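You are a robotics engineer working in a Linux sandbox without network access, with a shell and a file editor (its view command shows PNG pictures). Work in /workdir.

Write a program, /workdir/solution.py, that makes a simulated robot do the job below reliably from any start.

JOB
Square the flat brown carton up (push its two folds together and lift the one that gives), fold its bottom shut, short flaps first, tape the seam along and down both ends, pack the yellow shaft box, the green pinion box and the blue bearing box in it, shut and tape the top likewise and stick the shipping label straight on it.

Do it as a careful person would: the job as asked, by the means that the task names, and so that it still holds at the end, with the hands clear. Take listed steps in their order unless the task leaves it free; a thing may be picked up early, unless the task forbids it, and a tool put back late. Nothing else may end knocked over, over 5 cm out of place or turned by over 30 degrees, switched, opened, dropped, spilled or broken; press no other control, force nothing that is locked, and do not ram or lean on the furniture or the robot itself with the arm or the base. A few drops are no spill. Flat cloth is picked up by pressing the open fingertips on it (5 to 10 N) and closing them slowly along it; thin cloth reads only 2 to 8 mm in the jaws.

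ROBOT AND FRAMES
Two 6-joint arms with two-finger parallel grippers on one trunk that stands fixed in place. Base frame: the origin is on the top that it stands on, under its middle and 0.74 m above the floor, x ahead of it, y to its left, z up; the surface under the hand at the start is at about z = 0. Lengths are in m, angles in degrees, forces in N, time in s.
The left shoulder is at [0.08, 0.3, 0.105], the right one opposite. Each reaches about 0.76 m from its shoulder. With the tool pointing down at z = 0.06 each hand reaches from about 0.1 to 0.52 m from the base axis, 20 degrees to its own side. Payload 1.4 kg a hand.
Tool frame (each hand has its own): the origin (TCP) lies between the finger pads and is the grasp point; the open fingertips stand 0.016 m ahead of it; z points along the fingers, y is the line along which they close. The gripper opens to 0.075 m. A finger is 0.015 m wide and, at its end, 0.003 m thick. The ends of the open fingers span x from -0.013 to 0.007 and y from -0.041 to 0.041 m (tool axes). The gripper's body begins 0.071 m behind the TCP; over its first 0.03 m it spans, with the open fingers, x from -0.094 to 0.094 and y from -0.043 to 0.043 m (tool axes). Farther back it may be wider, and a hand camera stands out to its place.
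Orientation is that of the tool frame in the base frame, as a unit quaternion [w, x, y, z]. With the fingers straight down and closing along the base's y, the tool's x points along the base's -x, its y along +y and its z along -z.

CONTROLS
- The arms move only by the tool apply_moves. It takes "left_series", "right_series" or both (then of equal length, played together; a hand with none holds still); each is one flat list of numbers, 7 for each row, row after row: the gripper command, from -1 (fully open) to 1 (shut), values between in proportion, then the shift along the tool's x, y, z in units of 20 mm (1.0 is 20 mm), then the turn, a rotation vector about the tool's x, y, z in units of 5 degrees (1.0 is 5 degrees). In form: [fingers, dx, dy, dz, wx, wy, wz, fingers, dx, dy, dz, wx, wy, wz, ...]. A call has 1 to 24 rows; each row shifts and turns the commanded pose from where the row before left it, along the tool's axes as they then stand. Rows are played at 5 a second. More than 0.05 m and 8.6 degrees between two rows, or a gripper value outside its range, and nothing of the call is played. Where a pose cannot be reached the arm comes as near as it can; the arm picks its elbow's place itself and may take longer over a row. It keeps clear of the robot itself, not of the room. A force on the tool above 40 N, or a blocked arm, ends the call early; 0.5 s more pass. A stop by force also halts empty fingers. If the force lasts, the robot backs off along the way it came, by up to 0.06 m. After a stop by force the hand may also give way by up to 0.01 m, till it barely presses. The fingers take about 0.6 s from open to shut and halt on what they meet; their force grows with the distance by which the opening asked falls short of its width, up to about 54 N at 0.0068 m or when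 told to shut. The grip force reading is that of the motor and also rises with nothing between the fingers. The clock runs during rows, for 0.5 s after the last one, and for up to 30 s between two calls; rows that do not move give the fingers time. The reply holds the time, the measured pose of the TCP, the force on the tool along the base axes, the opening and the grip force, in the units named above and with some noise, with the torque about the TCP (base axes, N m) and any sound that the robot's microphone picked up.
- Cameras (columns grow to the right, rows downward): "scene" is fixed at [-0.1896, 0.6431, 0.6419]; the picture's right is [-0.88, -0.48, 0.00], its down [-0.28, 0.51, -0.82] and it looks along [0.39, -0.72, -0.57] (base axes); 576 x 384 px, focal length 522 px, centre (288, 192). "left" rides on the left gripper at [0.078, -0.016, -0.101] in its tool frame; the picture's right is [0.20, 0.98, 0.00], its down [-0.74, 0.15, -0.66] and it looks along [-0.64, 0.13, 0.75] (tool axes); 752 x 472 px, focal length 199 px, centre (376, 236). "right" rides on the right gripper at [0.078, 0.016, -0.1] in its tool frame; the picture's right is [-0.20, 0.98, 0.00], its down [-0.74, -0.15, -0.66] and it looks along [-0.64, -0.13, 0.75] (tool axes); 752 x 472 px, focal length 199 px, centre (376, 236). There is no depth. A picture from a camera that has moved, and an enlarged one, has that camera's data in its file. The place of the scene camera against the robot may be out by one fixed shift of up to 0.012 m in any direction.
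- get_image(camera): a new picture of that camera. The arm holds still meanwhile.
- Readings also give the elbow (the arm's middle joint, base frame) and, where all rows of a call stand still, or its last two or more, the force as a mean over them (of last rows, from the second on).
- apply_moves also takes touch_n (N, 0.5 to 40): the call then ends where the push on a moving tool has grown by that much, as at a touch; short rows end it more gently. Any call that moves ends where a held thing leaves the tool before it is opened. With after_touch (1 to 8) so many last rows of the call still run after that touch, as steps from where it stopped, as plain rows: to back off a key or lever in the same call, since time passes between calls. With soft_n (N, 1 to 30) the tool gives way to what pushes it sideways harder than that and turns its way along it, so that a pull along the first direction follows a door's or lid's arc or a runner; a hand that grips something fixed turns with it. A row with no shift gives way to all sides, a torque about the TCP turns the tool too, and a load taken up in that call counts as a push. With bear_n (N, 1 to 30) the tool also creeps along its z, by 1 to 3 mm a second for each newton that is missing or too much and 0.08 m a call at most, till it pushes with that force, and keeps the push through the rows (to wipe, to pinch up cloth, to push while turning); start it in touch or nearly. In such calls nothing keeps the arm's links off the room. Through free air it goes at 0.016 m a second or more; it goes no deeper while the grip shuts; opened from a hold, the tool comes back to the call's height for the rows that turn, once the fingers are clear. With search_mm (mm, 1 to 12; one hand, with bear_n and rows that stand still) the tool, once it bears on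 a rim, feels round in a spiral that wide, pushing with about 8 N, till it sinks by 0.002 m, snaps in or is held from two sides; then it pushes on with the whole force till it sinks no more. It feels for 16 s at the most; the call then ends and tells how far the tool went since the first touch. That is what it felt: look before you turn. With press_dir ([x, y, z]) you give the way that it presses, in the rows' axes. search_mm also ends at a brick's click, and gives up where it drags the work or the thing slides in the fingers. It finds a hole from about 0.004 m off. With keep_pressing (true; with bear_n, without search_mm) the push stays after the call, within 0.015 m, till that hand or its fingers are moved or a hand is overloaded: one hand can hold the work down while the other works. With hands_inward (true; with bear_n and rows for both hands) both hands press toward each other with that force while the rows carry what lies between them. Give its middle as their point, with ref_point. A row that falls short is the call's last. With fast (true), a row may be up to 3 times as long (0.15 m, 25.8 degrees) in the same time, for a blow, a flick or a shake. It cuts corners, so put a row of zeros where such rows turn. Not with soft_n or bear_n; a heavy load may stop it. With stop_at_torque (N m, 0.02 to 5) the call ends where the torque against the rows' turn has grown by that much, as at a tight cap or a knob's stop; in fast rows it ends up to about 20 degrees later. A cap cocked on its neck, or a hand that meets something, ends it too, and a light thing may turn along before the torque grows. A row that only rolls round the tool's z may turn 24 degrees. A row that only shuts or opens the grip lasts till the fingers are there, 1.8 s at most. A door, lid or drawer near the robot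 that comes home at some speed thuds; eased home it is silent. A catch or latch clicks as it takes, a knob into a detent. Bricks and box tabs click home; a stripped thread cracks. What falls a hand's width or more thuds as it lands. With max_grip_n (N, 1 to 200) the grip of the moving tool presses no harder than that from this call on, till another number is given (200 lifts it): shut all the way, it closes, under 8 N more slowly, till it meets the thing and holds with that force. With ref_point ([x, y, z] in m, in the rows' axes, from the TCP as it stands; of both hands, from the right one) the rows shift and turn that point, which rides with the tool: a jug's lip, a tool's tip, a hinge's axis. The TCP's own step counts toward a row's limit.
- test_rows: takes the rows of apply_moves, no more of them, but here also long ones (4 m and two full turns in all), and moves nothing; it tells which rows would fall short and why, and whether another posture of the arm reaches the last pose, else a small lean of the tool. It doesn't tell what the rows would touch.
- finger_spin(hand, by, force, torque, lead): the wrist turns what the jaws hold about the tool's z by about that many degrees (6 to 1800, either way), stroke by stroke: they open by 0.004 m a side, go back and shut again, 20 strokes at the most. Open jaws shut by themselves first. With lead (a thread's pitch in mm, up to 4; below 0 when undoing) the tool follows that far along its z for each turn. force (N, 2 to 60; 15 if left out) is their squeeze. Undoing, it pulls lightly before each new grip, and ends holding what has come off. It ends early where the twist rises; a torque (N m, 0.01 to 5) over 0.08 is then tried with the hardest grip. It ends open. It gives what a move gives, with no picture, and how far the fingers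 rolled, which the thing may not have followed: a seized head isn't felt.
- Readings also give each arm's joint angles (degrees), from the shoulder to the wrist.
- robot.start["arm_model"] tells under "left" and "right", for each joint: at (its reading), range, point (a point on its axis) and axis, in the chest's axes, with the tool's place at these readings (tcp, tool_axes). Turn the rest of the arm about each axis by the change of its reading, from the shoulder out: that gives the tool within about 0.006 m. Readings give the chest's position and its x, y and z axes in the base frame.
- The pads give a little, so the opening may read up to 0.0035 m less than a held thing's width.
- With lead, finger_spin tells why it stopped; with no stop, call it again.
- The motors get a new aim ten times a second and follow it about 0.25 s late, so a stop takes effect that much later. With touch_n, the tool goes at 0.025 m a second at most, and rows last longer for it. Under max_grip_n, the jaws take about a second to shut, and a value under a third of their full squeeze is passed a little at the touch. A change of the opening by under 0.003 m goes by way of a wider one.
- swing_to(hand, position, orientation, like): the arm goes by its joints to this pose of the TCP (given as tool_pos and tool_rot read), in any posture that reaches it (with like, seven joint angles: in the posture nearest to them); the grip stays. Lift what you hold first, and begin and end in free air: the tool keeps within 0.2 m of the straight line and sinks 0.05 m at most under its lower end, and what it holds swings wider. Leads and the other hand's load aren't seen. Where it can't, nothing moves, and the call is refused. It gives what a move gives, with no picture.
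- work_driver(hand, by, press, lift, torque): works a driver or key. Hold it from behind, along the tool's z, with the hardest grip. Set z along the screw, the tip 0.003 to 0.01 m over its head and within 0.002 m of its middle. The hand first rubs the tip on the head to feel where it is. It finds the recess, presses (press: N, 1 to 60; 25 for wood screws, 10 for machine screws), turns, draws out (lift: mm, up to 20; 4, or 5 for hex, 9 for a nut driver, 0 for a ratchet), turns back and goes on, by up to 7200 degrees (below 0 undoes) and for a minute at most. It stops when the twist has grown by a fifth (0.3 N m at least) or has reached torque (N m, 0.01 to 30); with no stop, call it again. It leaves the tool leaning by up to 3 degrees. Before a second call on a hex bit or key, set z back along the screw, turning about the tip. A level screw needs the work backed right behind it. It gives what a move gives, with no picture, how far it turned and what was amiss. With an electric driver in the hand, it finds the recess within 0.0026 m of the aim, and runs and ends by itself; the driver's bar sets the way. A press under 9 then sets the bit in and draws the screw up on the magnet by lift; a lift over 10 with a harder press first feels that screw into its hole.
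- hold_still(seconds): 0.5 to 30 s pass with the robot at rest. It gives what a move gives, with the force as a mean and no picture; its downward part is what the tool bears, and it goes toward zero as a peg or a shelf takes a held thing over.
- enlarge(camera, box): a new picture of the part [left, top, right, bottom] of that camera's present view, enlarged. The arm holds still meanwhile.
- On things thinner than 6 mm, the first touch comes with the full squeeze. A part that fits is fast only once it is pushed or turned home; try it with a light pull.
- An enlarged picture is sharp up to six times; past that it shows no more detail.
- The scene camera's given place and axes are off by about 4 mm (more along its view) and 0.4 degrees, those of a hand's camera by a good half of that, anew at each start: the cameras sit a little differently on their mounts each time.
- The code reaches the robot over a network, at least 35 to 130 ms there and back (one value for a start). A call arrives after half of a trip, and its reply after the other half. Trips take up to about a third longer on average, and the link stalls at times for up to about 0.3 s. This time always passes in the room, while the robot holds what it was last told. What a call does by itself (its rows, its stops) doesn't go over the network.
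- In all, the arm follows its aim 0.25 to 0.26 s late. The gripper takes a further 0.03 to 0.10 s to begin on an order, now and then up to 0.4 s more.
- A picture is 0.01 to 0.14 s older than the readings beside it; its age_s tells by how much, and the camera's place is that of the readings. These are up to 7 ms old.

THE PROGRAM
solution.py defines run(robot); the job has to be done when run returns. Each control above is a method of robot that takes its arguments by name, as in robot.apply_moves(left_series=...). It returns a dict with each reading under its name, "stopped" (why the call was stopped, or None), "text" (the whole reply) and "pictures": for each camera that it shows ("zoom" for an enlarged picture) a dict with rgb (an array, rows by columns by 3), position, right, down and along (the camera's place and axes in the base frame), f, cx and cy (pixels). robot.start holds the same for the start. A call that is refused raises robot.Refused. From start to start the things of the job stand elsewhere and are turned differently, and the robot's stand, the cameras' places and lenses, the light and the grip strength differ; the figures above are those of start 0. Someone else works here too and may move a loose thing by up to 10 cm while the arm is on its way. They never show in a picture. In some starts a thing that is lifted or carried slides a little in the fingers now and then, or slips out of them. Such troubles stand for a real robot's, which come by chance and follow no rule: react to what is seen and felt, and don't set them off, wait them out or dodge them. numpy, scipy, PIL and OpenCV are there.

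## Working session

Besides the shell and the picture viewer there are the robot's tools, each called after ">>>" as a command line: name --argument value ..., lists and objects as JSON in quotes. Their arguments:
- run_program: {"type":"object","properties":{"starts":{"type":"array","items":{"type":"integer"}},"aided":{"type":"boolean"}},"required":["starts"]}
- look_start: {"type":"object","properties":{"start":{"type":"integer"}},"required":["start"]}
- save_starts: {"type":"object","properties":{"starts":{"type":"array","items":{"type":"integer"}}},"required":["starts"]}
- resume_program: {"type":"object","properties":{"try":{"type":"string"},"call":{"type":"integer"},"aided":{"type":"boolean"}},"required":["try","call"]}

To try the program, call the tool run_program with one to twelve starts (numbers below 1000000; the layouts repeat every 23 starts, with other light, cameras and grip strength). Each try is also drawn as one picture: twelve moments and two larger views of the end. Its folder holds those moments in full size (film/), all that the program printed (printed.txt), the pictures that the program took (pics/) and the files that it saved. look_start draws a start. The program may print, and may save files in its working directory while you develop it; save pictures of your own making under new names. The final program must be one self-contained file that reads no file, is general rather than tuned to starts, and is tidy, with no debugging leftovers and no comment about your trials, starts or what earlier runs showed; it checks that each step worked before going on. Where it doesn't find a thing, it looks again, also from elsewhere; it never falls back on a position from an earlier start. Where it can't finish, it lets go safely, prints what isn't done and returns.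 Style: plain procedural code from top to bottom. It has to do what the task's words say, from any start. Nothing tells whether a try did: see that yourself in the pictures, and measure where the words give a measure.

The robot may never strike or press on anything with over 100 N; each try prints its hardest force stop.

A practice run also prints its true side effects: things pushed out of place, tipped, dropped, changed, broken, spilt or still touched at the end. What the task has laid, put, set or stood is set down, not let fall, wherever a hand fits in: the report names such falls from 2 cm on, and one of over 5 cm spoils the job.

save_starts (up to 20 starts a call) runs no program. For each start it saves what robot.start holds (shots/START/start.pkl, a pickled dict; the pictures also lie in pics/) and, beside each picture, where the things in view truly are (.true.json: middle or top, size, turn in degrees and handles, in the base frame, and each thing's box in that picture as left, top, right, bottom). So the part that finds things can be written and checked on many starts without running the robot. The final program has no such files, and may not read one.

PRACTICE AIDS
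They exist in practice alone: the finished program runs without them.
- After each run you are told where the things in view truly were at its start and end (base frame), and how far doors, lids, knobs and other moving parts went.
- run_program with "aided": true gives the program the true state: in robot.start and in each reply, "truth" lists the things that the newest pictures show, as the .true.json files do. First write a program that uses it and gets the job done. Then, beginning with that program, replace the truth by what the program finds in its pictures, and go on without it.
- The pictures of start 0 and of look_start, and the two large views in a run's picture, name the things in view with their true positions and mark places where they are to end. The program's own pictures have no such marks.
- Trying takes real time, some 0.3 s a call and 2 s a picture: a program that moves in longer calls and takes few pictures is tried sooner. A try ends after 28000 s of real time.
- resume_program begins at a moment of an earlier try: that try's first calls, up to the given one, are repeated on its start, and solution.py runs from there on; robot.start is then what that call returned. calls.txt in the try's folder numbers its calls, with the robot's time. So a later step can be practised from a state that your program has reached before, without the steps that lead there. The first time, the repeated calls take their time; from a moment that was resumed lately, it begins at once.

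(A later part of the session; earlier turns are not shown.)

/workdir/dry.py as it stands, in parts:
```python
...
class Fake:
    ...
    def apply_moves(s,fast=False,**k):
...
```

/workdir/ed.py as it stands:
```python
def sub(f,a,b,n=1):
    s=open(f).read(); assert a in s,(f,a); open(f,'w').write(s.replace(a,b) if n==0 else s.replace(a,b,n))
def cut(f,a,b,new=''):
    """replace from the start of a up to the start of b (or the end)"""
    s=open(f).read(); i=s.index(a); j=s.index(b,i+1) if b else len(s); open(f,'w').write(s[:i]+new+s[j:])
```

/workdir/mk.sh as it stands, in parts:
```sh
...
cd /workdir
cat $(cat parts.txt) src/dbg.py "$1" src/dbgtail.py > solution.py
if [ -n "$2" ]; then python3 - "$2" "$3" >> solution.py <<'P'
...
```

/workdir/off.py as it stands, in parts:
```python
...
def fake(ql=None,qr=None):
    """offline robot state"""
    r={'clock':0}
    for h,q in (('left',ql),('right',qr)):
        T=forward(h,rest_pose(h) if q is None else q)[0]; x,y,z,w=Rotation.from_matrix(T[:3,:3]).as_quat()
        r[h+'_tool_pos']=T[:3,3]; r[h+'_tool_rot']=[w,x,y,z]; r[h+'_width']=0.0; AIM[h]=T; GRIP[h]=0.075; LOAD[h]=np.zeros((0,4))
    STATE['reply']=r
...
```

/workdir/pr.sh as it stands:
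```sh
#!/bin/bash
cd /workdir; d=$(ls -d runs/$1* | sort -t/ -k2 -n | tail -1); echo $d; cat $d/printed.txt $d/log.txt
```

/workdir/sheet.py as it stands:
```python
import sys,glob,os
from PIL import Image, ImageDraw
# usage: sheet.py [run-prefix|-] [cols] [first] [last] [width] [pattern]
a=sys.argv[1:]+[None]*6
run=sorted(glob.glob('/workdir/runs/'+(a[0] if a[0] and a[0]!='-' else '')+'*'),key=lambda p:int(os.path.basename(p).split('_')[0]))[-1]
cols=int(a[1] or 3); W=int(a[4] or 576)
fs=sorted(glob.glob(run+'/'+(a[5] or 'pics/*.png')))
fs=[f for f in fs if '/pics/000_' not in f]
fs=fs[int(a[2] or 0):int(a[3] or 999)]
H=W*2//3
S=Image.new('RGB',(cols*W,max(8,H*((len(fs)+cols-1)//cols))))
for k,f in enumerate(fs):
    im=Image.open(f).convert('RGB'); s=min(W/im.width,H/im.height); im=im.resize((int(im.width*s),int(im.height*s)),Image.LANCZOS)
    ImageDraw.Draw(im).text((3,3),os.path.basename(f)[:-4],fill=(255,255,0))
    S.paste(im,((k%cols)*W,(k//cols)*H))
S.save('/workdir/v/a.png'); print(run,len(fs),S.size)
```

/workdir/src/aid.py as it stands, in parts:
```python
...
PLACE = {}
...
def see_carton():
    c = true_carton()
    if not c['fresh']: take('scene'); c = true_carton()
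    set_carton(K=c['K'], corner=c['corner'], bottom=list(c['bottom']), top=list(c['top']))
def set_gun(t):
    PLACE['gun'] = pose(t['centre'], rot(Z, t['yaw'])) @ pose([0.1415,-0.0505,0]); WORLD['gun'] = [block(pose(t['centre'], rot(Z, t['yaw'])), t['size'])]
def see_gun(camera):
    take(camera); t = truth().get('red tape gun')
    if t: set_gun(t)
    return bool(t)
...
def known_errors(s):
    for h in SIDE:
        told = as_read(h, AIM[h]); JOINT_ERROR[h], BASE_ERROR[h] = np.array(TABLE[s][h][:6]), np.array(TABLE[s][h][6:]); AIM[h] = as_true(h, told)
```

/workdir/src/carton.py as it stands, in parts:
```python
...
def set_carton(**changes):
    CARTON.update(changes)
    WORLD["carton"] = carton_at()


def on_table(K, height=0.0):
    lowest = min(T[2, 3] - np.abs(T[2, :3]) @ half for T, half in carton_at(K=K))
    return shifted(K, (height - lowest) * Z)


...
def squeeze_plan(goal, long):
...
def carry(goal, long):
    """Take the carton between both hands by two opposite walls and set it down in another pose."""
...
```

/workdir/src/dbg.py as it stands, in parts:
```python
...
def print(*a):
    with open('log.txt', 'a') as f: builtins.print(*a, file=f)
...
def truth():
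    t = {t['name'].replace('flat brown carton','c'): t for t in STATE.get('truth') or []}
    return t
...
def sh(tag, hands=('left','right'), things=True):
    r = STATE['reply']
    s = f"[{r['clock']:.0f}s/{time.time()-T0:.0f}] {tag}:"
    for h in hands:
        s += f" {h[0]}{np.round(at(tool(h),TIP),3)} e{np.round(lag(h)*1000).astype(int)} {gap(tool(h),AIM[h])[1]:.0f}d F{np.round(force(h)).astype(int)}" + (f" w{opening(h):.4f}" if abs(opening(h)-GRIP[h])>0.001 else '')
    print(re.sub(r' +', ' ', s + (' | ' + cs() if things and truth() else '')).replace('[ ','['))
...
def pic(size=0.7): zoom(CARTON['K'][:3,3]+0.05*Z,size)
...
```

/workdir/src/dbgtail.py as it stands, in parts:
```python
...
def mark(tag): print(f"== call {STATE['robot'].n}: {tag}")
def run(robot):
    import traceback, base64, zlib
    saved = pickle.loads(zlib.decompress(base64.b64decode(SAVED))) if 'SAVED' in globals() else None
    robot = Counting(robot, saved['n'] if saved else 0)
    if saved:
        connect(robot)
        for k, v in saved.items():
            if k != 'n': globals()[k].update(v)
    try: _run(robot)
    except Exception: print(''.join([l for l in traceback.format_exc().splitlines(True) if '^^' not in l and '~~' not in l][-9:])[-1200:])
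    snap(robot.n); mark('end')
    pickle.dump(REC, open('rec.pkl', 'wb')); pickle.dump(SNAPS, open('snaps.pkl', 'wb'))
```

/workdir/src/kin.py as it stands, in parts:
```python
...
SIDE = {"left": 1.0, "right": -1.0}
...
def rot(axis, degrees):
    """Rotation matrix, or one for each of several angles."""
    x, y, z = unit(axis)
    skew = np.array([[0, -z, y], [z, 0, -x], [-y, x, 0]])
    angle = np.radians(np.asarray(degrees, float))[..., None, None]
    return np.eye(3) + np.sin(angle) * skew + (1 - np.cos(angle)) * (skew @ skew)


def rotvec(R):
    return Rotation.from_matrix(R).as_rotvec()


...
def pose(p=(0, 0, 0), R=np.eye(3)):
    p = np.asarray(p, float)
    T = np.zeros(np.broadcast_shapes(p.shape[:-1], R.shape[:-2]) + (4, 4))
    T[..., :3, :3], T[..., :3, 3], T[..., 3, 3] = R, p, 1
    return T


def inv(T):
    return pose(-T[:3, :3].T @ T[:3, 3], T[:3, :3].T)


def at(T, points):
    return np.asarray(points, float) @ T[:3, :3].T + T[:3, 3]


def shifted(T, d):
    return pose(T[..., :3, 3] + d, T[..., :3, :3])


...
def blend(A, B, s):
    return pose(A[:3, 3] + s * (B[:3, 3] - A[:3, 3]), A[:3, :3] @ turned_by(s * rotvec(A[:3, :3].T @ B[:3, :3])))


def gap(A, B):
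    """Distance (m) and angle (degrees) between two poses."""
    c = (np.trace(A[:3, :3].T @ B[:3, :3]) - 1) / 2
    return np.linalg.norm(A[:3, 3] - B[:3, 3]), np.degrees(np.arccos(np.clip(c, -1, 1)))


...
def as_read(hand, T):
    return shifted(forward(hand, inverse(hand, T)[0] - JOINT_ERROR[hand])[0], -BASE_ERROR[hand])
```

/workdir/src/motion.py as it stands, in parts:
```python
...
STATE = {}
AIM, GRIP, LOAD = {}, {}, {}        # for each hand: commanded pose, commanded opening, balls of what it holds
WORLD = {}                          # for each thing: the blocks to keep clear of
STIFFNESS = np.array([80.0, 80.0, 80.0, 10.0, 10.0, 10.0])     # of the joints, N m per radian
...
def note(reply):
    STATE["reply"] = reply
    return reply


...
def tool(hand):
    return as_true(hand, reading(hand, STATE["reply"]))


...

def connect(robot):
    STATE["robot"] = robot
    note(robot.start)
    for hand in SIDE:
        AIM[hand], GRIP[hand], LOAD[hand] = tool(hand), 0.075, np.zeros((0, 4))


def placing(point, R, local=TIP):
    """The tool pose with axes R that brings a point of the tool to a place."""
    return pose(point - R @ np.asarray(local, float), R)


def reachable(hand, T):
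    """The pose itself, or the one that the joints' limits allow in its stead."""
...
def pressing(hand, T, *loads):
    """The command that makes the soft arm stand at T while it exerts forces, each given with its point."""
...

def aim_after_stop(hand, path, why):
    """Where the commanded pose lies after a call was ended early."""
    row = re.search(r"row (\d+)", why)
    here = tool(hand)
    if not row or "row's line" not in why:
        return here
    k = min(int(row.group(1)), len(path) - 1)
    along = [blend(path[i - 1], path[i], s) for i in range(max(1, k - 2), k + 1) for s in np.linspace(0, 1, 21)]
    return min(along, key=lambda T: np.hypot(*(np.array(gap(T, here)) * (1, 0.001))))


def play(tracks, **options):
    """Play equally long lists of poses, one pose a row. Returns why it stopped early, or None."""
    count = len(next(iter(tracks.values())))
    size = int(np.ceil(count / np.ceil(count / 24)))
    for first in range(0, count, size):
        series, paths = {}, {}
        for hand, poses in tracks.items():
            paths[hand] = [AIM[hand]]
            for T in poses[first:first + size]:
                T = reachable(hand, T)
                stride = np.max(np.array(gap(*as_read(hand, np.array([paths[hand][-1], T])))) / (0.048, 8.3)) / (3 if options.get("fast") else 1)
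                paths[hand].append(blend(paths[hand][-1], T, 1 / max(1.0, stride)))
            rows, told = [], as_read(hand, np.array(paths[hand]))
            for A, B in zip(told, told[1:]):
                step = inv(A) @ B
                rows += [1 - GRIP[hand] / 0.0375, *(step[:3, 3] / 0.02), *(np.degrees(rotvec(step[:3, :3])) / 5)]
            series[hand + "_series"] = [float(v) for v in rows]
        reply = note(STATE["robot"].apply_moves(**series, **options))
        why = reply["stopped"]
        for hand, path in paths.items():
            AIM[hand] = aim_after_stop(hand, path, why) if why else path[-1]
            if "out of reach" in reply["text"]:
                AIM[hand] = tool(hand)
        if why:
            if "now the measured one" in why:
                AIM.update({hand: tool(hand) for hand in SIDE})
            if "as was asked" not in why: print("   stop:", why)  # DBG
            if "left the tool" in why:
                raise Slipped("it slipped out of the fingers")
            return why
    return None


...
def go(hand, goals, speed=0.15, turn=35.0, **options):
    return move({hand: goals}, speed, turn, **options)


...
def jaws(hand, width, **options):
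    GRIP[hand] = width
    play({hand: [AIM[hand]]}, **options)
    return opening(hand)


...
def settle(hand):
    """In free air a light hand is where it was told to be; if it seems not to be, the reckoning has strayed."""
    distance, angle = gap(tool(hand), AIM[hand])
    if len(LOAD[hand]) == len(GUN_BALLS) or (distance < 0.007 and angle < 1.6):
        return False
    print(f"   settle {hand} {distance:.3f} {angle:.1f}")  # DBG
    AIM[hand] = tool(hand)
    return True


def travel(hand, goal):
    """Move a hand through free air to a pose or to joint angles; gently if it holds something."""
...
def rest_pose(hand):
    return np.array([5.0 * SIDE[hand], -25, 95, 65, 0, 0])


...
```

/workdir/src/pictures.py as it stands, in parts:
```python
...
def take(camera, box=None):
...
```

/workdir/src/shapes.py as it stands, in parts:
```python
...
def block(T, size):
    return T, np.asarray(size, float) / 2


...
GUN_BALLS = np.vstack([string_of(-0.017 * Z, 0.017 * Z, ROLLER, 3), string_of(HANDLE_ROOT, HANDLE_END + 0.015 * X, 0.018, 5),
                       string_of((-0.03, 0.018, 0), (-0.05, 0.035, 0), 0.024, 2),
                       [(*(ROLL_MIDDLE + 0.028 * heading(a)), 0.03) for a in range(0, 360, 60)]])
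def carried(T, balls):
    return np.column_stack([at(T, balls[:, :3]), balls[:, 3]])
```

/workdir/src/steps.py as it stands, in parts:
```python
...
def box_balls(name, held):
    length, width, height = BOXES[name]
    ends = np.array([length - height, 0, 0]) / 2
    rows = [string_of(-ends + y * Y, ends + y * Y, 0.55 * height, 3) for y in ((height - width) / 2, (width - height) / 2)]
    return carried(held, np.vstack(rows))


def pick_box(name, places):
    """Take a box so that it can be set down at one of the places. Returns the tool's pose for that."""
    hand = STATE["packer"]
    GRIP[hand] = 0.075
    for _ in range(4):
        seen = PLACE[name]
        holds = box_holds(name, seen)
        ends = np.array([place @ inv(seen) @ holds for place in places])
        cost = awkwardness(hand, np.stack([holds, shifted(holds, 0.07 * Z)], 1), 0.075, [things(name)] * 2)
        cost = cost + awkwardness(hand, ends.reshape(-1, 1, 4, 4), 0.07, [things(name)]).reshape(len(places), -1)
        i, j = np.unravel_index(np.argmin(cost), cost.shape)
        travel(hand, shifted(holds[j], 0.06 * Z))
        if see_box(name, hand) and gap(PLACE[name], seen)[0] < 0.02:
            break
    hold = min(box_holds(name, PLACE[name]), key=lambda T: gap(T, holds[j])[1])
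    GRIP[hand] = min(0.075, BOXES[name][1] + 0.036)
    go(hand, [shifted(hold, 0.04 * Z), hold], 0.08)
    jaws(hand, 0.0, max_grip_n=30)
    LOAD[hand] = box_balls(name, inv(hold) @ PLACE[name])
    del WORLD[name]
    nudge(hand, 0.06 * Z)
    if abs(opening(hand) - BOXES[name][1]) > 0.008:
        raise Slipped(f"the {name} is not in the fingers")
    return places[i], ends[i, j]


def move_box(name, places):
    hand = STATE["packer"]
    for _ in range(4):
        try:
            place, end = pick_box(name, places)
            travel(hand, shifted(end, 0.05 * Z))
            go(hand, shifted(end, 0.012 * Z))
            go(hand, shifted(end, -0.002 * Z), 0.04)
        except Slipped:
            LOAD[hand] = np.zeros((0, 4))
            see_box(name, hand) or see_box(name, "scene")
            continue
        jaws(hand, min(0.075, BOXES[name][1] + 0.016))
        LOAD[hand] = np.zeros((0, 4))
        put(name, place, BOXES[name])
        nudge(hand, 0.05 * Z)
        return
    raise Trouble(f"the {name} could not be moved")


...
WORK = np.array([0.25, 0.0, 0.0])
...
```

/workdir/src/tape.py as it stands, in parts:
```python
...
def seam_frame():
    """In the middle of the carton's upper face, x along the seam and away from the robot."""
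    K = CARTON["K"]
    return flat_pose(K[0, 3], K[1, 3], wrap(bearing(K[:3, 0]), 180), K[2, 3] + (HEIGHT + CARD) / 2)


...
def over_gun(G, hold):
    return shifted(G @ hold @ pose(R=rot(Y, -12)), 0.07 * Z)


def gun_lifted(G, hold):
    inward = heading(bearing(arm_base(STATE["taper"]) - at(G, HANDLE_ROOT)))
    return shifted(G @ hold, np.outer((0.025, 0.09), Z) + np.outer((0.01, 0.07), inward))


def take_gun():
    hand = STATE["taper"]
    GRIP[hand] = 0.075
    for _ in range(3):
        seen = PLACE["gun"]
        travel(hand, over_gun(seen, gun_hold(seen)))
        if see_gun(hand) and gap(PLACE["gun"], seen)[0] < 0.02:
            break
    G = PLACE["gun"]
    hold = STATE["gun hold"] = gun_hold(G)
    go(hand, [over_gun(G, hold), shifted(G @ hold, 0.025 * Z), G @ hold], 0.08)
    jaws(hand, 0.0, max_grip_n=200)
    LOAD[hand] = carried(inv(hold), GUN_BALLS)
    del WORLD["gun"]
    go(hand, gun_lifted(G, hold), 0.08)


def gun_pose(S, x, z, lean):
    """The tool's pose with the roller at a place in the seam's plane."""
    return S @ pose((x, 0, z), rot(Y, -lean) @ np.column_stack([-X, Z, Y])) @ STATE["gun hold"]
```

```bash
cd /workdir && ./pr.sh | grep -v "{'heard" | cut -c1-260; python3 sheet.py - 3 -3 999 500
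```

```text
runs/040_start5
   TEXT 262 heard: rip, rip
#152 0.124 0.012 35 (0, -2) roller[131 1 2] a36 ax[-0.01 0.02] err[0 3 5] F[-3 1 -6] K[0.254 0.011 0.136] yaw32 up-z~0 c89 b[90,90,90,90]
#153 0.135 0.008 32 (0, -0.5) roller[138 1 4] a33 ax[-0.01 0.01] err[-0 3 5] F[-2 0 -4] K[0.254 0.011 0.136] yaw32 up-z~0 c89 b[90,90,90,90]
#154 0.138 -0.008 28 (0, -0.5) roller[143 -1 -10] a29 ax[-0.01 -0 ] err[1 3 4] F[ 4 -3 -2] K[0.254 0.011 0.136] yaw32 up-z~0 c89 b[90,90,90,90]
   TEXT 267 heard: rip
#155 0.136 -0.012 25 (-2, -0.5) roller[134 -1 -9] a25 ax[ 0.01 -0.01] err[3 3 5] F[ 5 -3 -1] K[0.254 0.011 0.136] yaw32 up-z~0 c89 b[90,90,90,90]
#156 0.136 -0.03 25 (-4, -0.5) roller[132 1 -27] a25 ax[0.01 0.01] err[3 4 5] F[ 3 -0 -2] K[0.252 0.01 0.136] yaw32 up-z~0 c89 b[90,90,90,90]
#157 0.136 -0.065 25 (-4, -0.5) roller[132 2 -61] a25 ax[0.01 0 ] err[4 4 5] F[ 5 -1 -3] K[0.252 0.01 0.136] yaw32 up-z~0 c89 b[90,90,90,90]
== call 159: down
#160 0.136 -0.065 35 (-4, 0) roller[132 2 -64] a34 ax[0.01 0.01] err[3 5 4] F[ 5 -1 -7] K[0.252 0.01 0.136] yaw32 up-z~0 c89 b[90,90,90,90]
#161 0.136 -0.065 45 (-4, 0) roller[132 2 -63] a44 ax[0.01 0.01] err[4 5 4] F[ 7 -1 -2] K[0.252 0.01 0.136] yaw32 up-z~0 c89 b[90,90,90,90]
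   TEXT 275 heard: snap
#162 0.136 -0.065 52 (-4, 0) roller[128 3 -63] a50 ax[0.01 0.01] err[3 5 5] F[ 4 -0 -4] K[0.248 0.008 0.136] yaw34 up-z~0 c89 b[90,90,90,90]
#163 0.136 -0.065 60 (-4, 0) roller[131 0 -60] a59 ax[0 0] err[3 5 4] F[ 6 0 -2] K[0.247 0.007 0.136] yaw33 up-z~0 c89 b[90,90,90,90]
#164 0.136 -0.065 68 (-4, 0) roller[135 -5 -51] a68 ax[ 0 -0.03] err[2 5 5] F[ 4 -1 -0] K[0.247 0.007 0.136] yaw33 up-z~0 c89 b[90,90,90,90]
#166 0.19 -0.065 65 (0, 0) roller[191 -0 -66] a65 ax[-0.01 0.01] err[-1 4 5] F[-2 1 -5] K[0.247 0.007 0.136] yaw33 up-z~0 c89 b[90,90,90,90]
#167 0.19 0.03 65 (0, 0) roller[192 -2 32] a65 ax[-0.01 -0 ] err[0 5 5] F[-1 2 -6] K[0.247 0.007 0.136] yaw33 up-z~0 c89 b[90,90,90,90]
== call 168: end
/workdir/runs/040_start5 3 (1500, 333)
```

View /workdir/v/a.png

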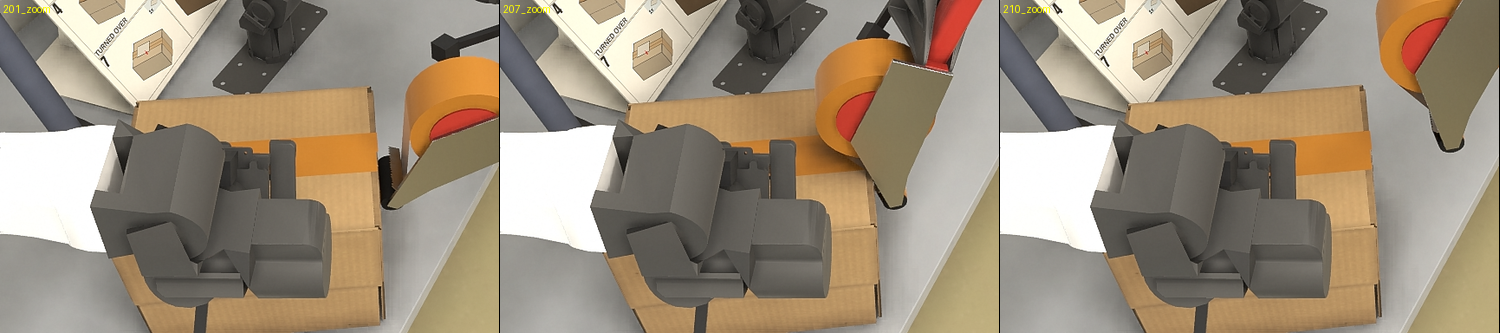

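```bash
cd /workdir
cat > /tmp/t.py <<'E'
exec(open('/workdir/off.py').read())
fake()
def K(yaw,a,x=0.25): return on_table(pose((x,0,0),rot(Z,yaw)@rot(X,a)))
set_carton(K=pose(),corner=90.,bottom=[90]*4)
for a,b in [((25,180),(90,90)),((25,180),(90,-90)),((25,180),(60,90)),((25,180),(60,-90)),((60,90),(90,0)),((60,-90),(90,0)),((90,90),(90,0)),((90,-90),(90,0)),((90,179),(90,0)),((90,-179),(90,0)),((25,179),(90,0)),((90,90),(25,180)),((90,0),(20,0))]:
    set_carton(K=K(*a)); print(a,b,end='')
    try: squeeze_plan(K(*b),False)
    except Trouble: pass
E
python3 /tmp/t.py
```

```text
(25, 180) (90, 90)   pair 199 311 cost 143.87 0.58 room 0.196
(25, 180) (90, -90)   pair 119 44 cost 0.69 105.99 room 0.254
(25, 180) (60, 90)   pair 199 310 cost 143.87 0.84 room 0.185
(25, 180) (60, -90)   pair 109 20 cost 1.41 1.30 room 0.219
(60, 90) (90, 0)   pair 295 17 cost 112.38 0.95 room 0.250
(60, -90) (90, 0)   pair 37 173 cost 0.26 1.18 room 0.255
(90, 90) (90, 0)   pair 325 45 cost 2.89 2.89 room 0.248
(90, -90) (90, 0)   pair 234 134 cost 1.01 1.01 room 0.260
(90, 179) (90, 0)   pair 305 65 cost 146.01 146.01 room 0.248
(90, -179) (90, 0)   pair 95 275 cost 115.64 115.64 room 0.248
(25, 179) (90, 0)   pair 304 7 cost 148.59 190.01 room 0.256
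(90, 90) (25, 180)   pair 199 311 cost 143.87 0.58 room 0.196
(90, 0) (20, 0)   pair 328 170 cost 1.53 3.88 room 0.230
```

```bash
cd /workdir && cat > /tmp/t.py <<'E'
exec(open('/workdir/off.py').read())
import builtins
fake()
def print(*a,**k):
    s=' '.join(map(str,a)); builtins.print(s[s.index('cost')+4:].replace('room ','r') if 'cost' in s else s,end=' |' if 'cost' in s else k.get('end','\n'))
def K(yaw,a,x=0.25): return on_table(pose((x,0,0),rot(Z,yaw)@rot(X,a)))
def T(f,*a):
    try: f(*a)
    except Trouble: pass
for end,a in (('bottom',180),('top',0)):
  for yaw in (15,25,35,45,60,75,90):
    set_carton(K=pose(),corner=90.,bottom=[0 if a else 90]*4); set_carton(K=K(yaw,a)); print(end,yaw,end='')
    T(fold_plan,end,0,np.arange(0,136,15.),0.072); T(fold_plan,end,1,np.arange(0,91,15.),0.072); print()
for y1 in (45,55,65,75):
    set_carton(K=K(25,180)); print('25,180 ->',y1,end=''); T(squeeze_plan,K(y1,-90),False); set_carton(K=K(y1,-90))
    for y2 in (30,45,60,75,90): T(squeeze_plan,K(y2,0),False)
    print()
for y in (20,25,30,35,45):
    set_carton(K=K(75,0)); print('yaw',y,end=''); T(squeeze_plan,K(y,0),False); T(squeeze_plan,K(y,0),True); T(squeeze_plan,K(y,0,0.27),False); print()
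E
python3 /tmp/t.py
```

```text
bottom 15 102.54 0.55 r0.056 | 0.08 0.16 r0.037 |
bottom 25 7.67 0.47 r0.092 | 0.10 0.23 r0.036 |
bottom 35 2.41 0.40 r0.093 | 0.10 0.39 r0.035 |
bottom 45 1.86 0.37 r0.070 | 0.08 0.51 r0.035 |
bottom 60 1.02 0.33 r0.043 | 0.09 0.93 r0.035 |
bottom 75 0.63 0.39 r0.047 | 0.14 1.83 r0.033 |
bottom 90 0.47 0.47 r0.046 | 128.14 0.24 r0.030 |
top 15 2.78 0.25 r0.046 | 0.07 0.10 r0.037 |
top 25 1.49 0.41 r0.032 | 0.08 0.14 r0.034 |
top 35 1.06 0.17 r0.036 | 0.09 0.22 r0.032 |
top 45 0.78 0.14 r0.040 | 0.08 0.34 r0.036 |
top 60 0.43 0.13 r0.040 | 0.06 0.65 r0.035 |
top 75 0.28 0.16 r0.035 | 0.10 1.15 r0.032 |
top 90 0.22 0.20 r0.035 | 0.32 101.12 r0.022 |
25,180 -> 45 113.24 0.82 r0.229 | 122.79 0.98 r0.238 | 101.71 1.44 r0.229 | 0.64 1.35 r0.254 | 0.37 0.67 r0.256 | 0.29 1.37 r0.254 |
25,180 -> 55 103.57 28.47 r0.253 | 111.48 1.11 r0.254 | 105.18 1.35 r0.220 | 0.58 1.87 r0.233 | 0.32 1.19 r0.250 | 0.28 1.11 r0.254 |
25,180 -> 65 1.10 0.84 r0.229 | 122.79 28.27 r0.200 | 105.18 28.24 r0.219 | 0.58 4.01 r0.232 | 0.28 0.96 r0.255 | 0.22 0.90 r0.255 |
25,180 -> 75 1.01 28.73 r0.255 | 122.79 4.16 r0.185 | 107.91 1.89 r0.233 | 0.87 1.87 r0.233 | 0.60 0.77 r0.256 | 0.40 1.22 r0.255 |
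yaw 20 0.87 3.87 r0.233 | 1.19 1.14 r0.181 | 1.11 1.25 r0.256 |
yaw 25 0.57 0.91 r0.255 | 1.19 1.12 r0.181 | 0.63 0.84 r0.255 |
yaw 30 0.57 0.97 r0.255 | 1.19 1.12 r0.181 | 0.57 0.87 r0.255 |
yaw 35 0.53 1.00 r0.255 | 1.19 1.12 r0.181 | 0.57 0.86 r0.255 |
yaw 45 0.24 1.05 r0.254 | 1.19 1.12 r0.181 | 0.28 0.83 r0.255 |
```

```bash
cd /workdir && python3 - <<'E'
exec(open('ed.py').read())
f='src/motion.py'
sub(f,'''AIM, GRIP, LOAD = {}, {}, {}        # for each hand: commanded pose, commanded opening, balls of what it holds
''','''AIM, TOLD, GRIP = {}, {}, {}        # for each hand: the pose wanted, the pose told to the motors, the opening
LOAD, WEIGHT = {}, {}               # for each hand: balls that fill what it holds, and its weight
''')
cut(f,'def connect','def placing','''def carrying(hand, balls=np.zeros((0, 4)), weight=0.0):
    LOAD[hand], WEIGHT[hand] = balls, weight


def connect(robot):
    STATE["robot"] = robot
    note(robot.start)
    for hand in SIDE:
        carrying(hand)
        set_aim(hand, tool(hand))
        GRIP[hand] = 0.075


''')
sub(f,'def aim_after_stop','''def command(hand, T):
    """What to tell the motors so that the hand, with what it holds, comes to T."""
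    if WEIGHT[hand]:
        T = pressing(hand, T, (at(T, LOAD[hand][:, :3].mean(0)), WEIGHT[hand] * Z))
    return as_read(hand, T)


def set_aim(hand, T):
    AIM[hand], TOLD[hand] = T, command(hand, T)


def aim_after_stop''')
cut(f,'        series, paths = {}, {}','        if why:\n','''        series, paths = {}, {}
        for hand, poses in tracks.items():
            paths[hand] = [AIM[hand]] + [reachable(hand, T) for T in poses[first:first + size]]
            rows = []
            for T in paths[hand][1:]:
                T = command(hand, T)
                stride = np.max(np.array(gap(TOLD[hand], T)) / (0.049, 8.5)) / (3 if options.get("fast") else 1)
                step = inv(TOLD[hand]) @ blend(TOLD[hand], T, 1 / max(1.0, stride))
                TOLD[hand] = TOLD[hand] @ step
                rows += [1 - GRIP[hand] / 0.0375, *(step[:3, 3] / 0.02), *(np.degrees(rotvec(step[:3, :3])) / 5)]
            series[hand + "_series"], AIM[hand] = [float(v) for v in rows], paths[hand][-1]
        reply = note(STATE["robot"].apply_moves(**series, **options))
        why = reply["stopped"]
        for hand in SIDE:
            if "now the measured one" in (why or "") or (hand in paths and "out of reach" in reply["text"]):
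                set_aim(hand, tool(hand))
            elif why and hand in paths:
                set_aim(hand, aim_after_stop(hand, paths[hand], why))
''')
sub(f,'''            if "now the measured one" in why:
                AIM.update({hand: tool(hand) for hand in SIDE})
''','')
sub(f,'TOLD[hand] = TOLD[hand] @ step','TOLD[hand] = T')
sub(f,'''                step = inv(TOLD[hand]) @ blend(TOLD[hand], T, 1 / max(1.0, stride))
                TOLD[hand] = T''','''                T = blend(TOLD[hand], T, 1 / stride) if stride > 1 else T
                step, TOLD[hand] = inv(TOLD[hand]) @ T, T''')
sub(f,'if len(LOAD[hand]) == len(GUN_BALLS) or (distance < 0.007 and angle < 1.6):','if distance < 0.011 and angle < 2.4:')
sub(f,'''    AIM[hand] = tool(hand)
    return True''','''    set_aim(hand, tool(hand))
    return True''')
sub('src/aid.py',"told = as_read(h, AIM[h]); ","told = TOLD[h]; ")
sub('src/dbgtail.py',"('AIM',","('AIM', 'TOLD', 'WEIGHT',")
sub('src/dbgtail.py',"    try: _run","        if 'TOLD' not in saved: TOLD.update({h: as_read(h, AIM[h]) for h in SIDE})\n    try: _run")
f='src/steps.py'
sub(f,'LOAD[hand] = np.zeros((0, 4))','carrying(hand)',0)
sub(f,'LOAD[hand] = box_balls(name, inv(hold) @ PLACE[name])','carrying(hand, box_balls(name, inv(hold) @ PLACE[name]))')
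f='src/tape.py'
sub(f,'LOAD[hand] = carried(inv(hold), GUN_BALLS)','carrying(hand, carried(inv(hold), GUN_BALLS), 3.9)')
sub(f,'def gun_pose','''def put_gun_back():
    hand, G, hold = STATE["taper"], STATE["gun home"], STATE["gun hold"]
    low, high = gun_lifted(G, hold)
    travel(hand, high)
    go(hand, [low, shifted(G @ hold, 0.008 * Z)], 0.08)
    carrying(hand)
    go(hand, G @ hold, 0.02)
    jaws(hand, 0.06)
    go(hand, [shifted(G @ hold, 0.025 * Z), over_gun(G, hold)])
    set_gun_at(G)


def gun_pose''')
cut('src/aid.py','def set_gun','def see_gun','''def set_gun_at(G):
    PLACE['gun'] = G; WORLD['gun'] = [block(G @ pose([-0.1415,0.0505,0]), (0.307,0.125,0.058))]; STATE.setdefault('gun home', G)
def set_gun(t): set_gun_at(pose(t['centre'], rot(Z, t['yaw'])) @ pose([0.1415,-0.0505,0]))
''')
exec(open('off.py').read()); print(GUN_BALLS[:,:3].mean(0))
E
sed -i 's/AIM\[h\]=T; GRIP\[h\]=0.075; LOAD\[h\]=np.zeros((0,4))/carrying(h); set_aim(h,T); GRIP[h]=0.075/' off.py
cat > exp/e18.py <<'E'
def run(robot):
    STATE['gun home']=PLACE['gun']; WEIGHT['left']=3.9; S=seam_frame(); AIM['left']=gun_pose(S,0.19,0.03,65)
    t=truth()['red tape gun']; G=tool('left')@inv(STATE['gun hold']); print(at(inv(G),t['centre']),at(inv(G),t['handles'])); take('left')
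    go('right',[tool('right'),shifted(tool('right'),0.02*Z-0.06*S[:3,1])]); see_carton(); travel('right',rest_pose('right')); take('right')
    put_gun_back(); take('left'); print(truth().get('red tape gun')); mark('gun back')
    carry(pose(WORK,rot(Z,65)@rot(X,-90)),False); see_carton(); sh('lying'); pic(); mark('lying')
    carry(pose(WORK,rot(Z,70)),False); see_carton(); sh('upright'); mark('upright'); pic(); take('left'); take('right')
E
./mk.sh exp/e18.py 040 167
```

```text
[-0.1124  0.0361  0.    ]
01:06:13
```

>>> resume_program --try "040_start5" --call 167 --aided true

```text
start 5: the program ran to its end; ended at 284 s after 1 calls; force stops 0; side effects: spares carton front bottom is still touched; spares gun is still touched; picture: runs/041_start5/film.png
truly, at the start (base frame, m): flat brown carton middle [0.316, 0.24, 0.002], turned 101.0 degrees; yellow shaft box middle [0.191, 0.015, 0.017], turned -5.0 degrees; flat brown carton inside top [0.359, 0.249, 0.089], turned 101.0 degrees; green pinion box middle [0.181, -0.083, 0.015], turned -57.0 degrees; blue bearing box middle [0.326, -0.017, 0.01], turned 109.0 degrees; shipping label middle [0.085, 0.606, 0.075], turned 89.0 degrees; flat brown carton front bottom flap middle [0.408, 0.258, 0.002], turned to 0.0 degrees (shut 90.0, open 0.0); flat brown carton left bottom flap middle [0.411, 0.223, 0.009], turned to 0.0 degrees (shut 90.0, open 0.0); flat brown carton left wall middle [0.322, 0.206, 0.009], turned to 2.0 degrees (shut 90.0, open 0.0); flat brown carton back bottom flap middle [0.374, 0.425, 0.012], turned to 0.0 degrees (shut 90.0, open 0.0); flat brown carton back wall middle [0.282, 0.407, 0.012], turned to 178.0 degrees (shut 90.0, open 0.0); flat brown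 carton front top flap middle [0.224, 0.222, 0.002], turned to 0.0 degrees (shut 90.0, open 0.0); flat brown carton left top flap middle [0.234, 0.188, 0.009], turned to 0.0 degrees (shut 90.0, open 0.0); flat brown carton back top flap middle [0.19, 0.388, 0.012], turned to 0.0 degrees (shut 90.0, open 0.0); red tape gun middle [0.264, 0.67, 0.029], turned -90.0 degrees
truly, at the end (base frame, m): flat brown carton middle [0.294, -0.066, 0.136], turned 34.0 degrees; shipping label middle [0.085, 0.606, 0.075], turned 89.0 degrees; flat brown carton front bottom flap middle [0.27, -0.03, 0.187], turned to 90.2 degrees (shut 90.0, open 0.0); red tape gun middle [0.426, 0.121, 0.376], turned -144.0 degrees; flat brown carton right bottom flap middle [0.312, 0.051, 0.183], turned to 90.0 degrees (shut 90.0, open 0.0); flat brown carton back bottom flap middle [0.224, 0.044, 0.187], turned to 90.1 degrees (shut 90.0, open 0.0); flat brown carton right wall middle [0.349, 0.074, 0.136], turned to 89.3 degrees (shut 90.0, open 0.0); flat brown carton front top flap middle [0.294, -0.065, 0.043], turned to 1.2 degrees (shut 90.0, open 0.0); flat brown carton left wall middle [0.146, -0.06, 0.136], turned to 89.3 degrees (shut 90.0, open 0.0); flat brown carton back wall middle [0.2, 0.08, 0.136], turned to 90.7 degrees (shut 90.0, open 0.0); flat brown carton right top flap middle [0.349, 0.074, 0.047], turned to -0.0 degrees (shut 90.0, open 0.0); flat brown carton left top flap middle [0.146, -0.06, 0.047], turned to 1.1 degrees (shut 90.0, open 0.0)
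truly, parts that move: flat brown carton front bottom flap turns from 90 (shut) to 0 (open) degrees: 0 at the start, 0 to 90.3 on the way, 90.2 at the end; flat brown carton left bottom flap turns from 90 (shut) to 0 (open) degrees: 0 at the start, 0 to 0 on the way, 0 at the end; flat brown carton left wall turns from 90 (shut) to 0 (open) degrees: 2 at the start, 2 to 89.3 on the way, 89.3 at the end; flat brown carton back bottom flap turns from 90 (shut) to 0 (open) degrees: 0 at the start, 0 to 90.2 on the way, 90.1 at the end; flat brown carton back wall turns from 90 (shut) to 0 (open) degrees: 178 at the start, 90.7 to 178 on the way, 90.7 at the end; flat brown carton front top flap turns from 90 (shut) to 0 (open) degrees: 0 at the start, 0 to 1.2 on the way, 1.2 at the end; flat brown carton left top flap turns from 90 (shut) to 0 (open) degrees: 0 at the start, 0 to 1.1 on the way, 1.1 at the end; flat brown carton back top flap turns from 90 (shut) to 0 (open) degrees: 0 at the start, 0 to 0 on the way, 0 at the end
```

```bash
cd /workdir && ./pr.sh | grep -v "{'heard" | cut -c1-260; python3 sheet.py - 3 -9 999 500
```

```text
runs/041_start5
[-0.1463  0.0526  0.005 ] [[-0.2396  0.0335  0.0074]]
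clipped right [ 0.306 -0.076  0.206] [24. 12. 80. 92. 55. 96.] -2.9
clipped right [ 0.317 -0.093  0.213] [ 20.  15.  75.  99.  55. 102.] -9.9
clipped right [ 0.327 -0.11   0.219] [ 17.  18.  70. 106.  54. 108.] -16.8
  File "solution.py", line 434, in move
    return play({hand: poses[1:] for hand, poses in tracks.items()}, **options)
  File "solution.py", line 1046, in play
    why = _play(tracks, **o)
  File "solution.py", line 400, in play
    paths[hand] = [AIM[hand]] + [reachable(hand, T) for T in poses[first:first + size]]
  File "solution.py", line 353, in reachable
    raise Trouble(f"the {hand} arm does not reach")
<run_path>.Trouble: the right arm does not reach

== call 168: end
/workdir/runs/041_start5 1 (1500, 333)
```

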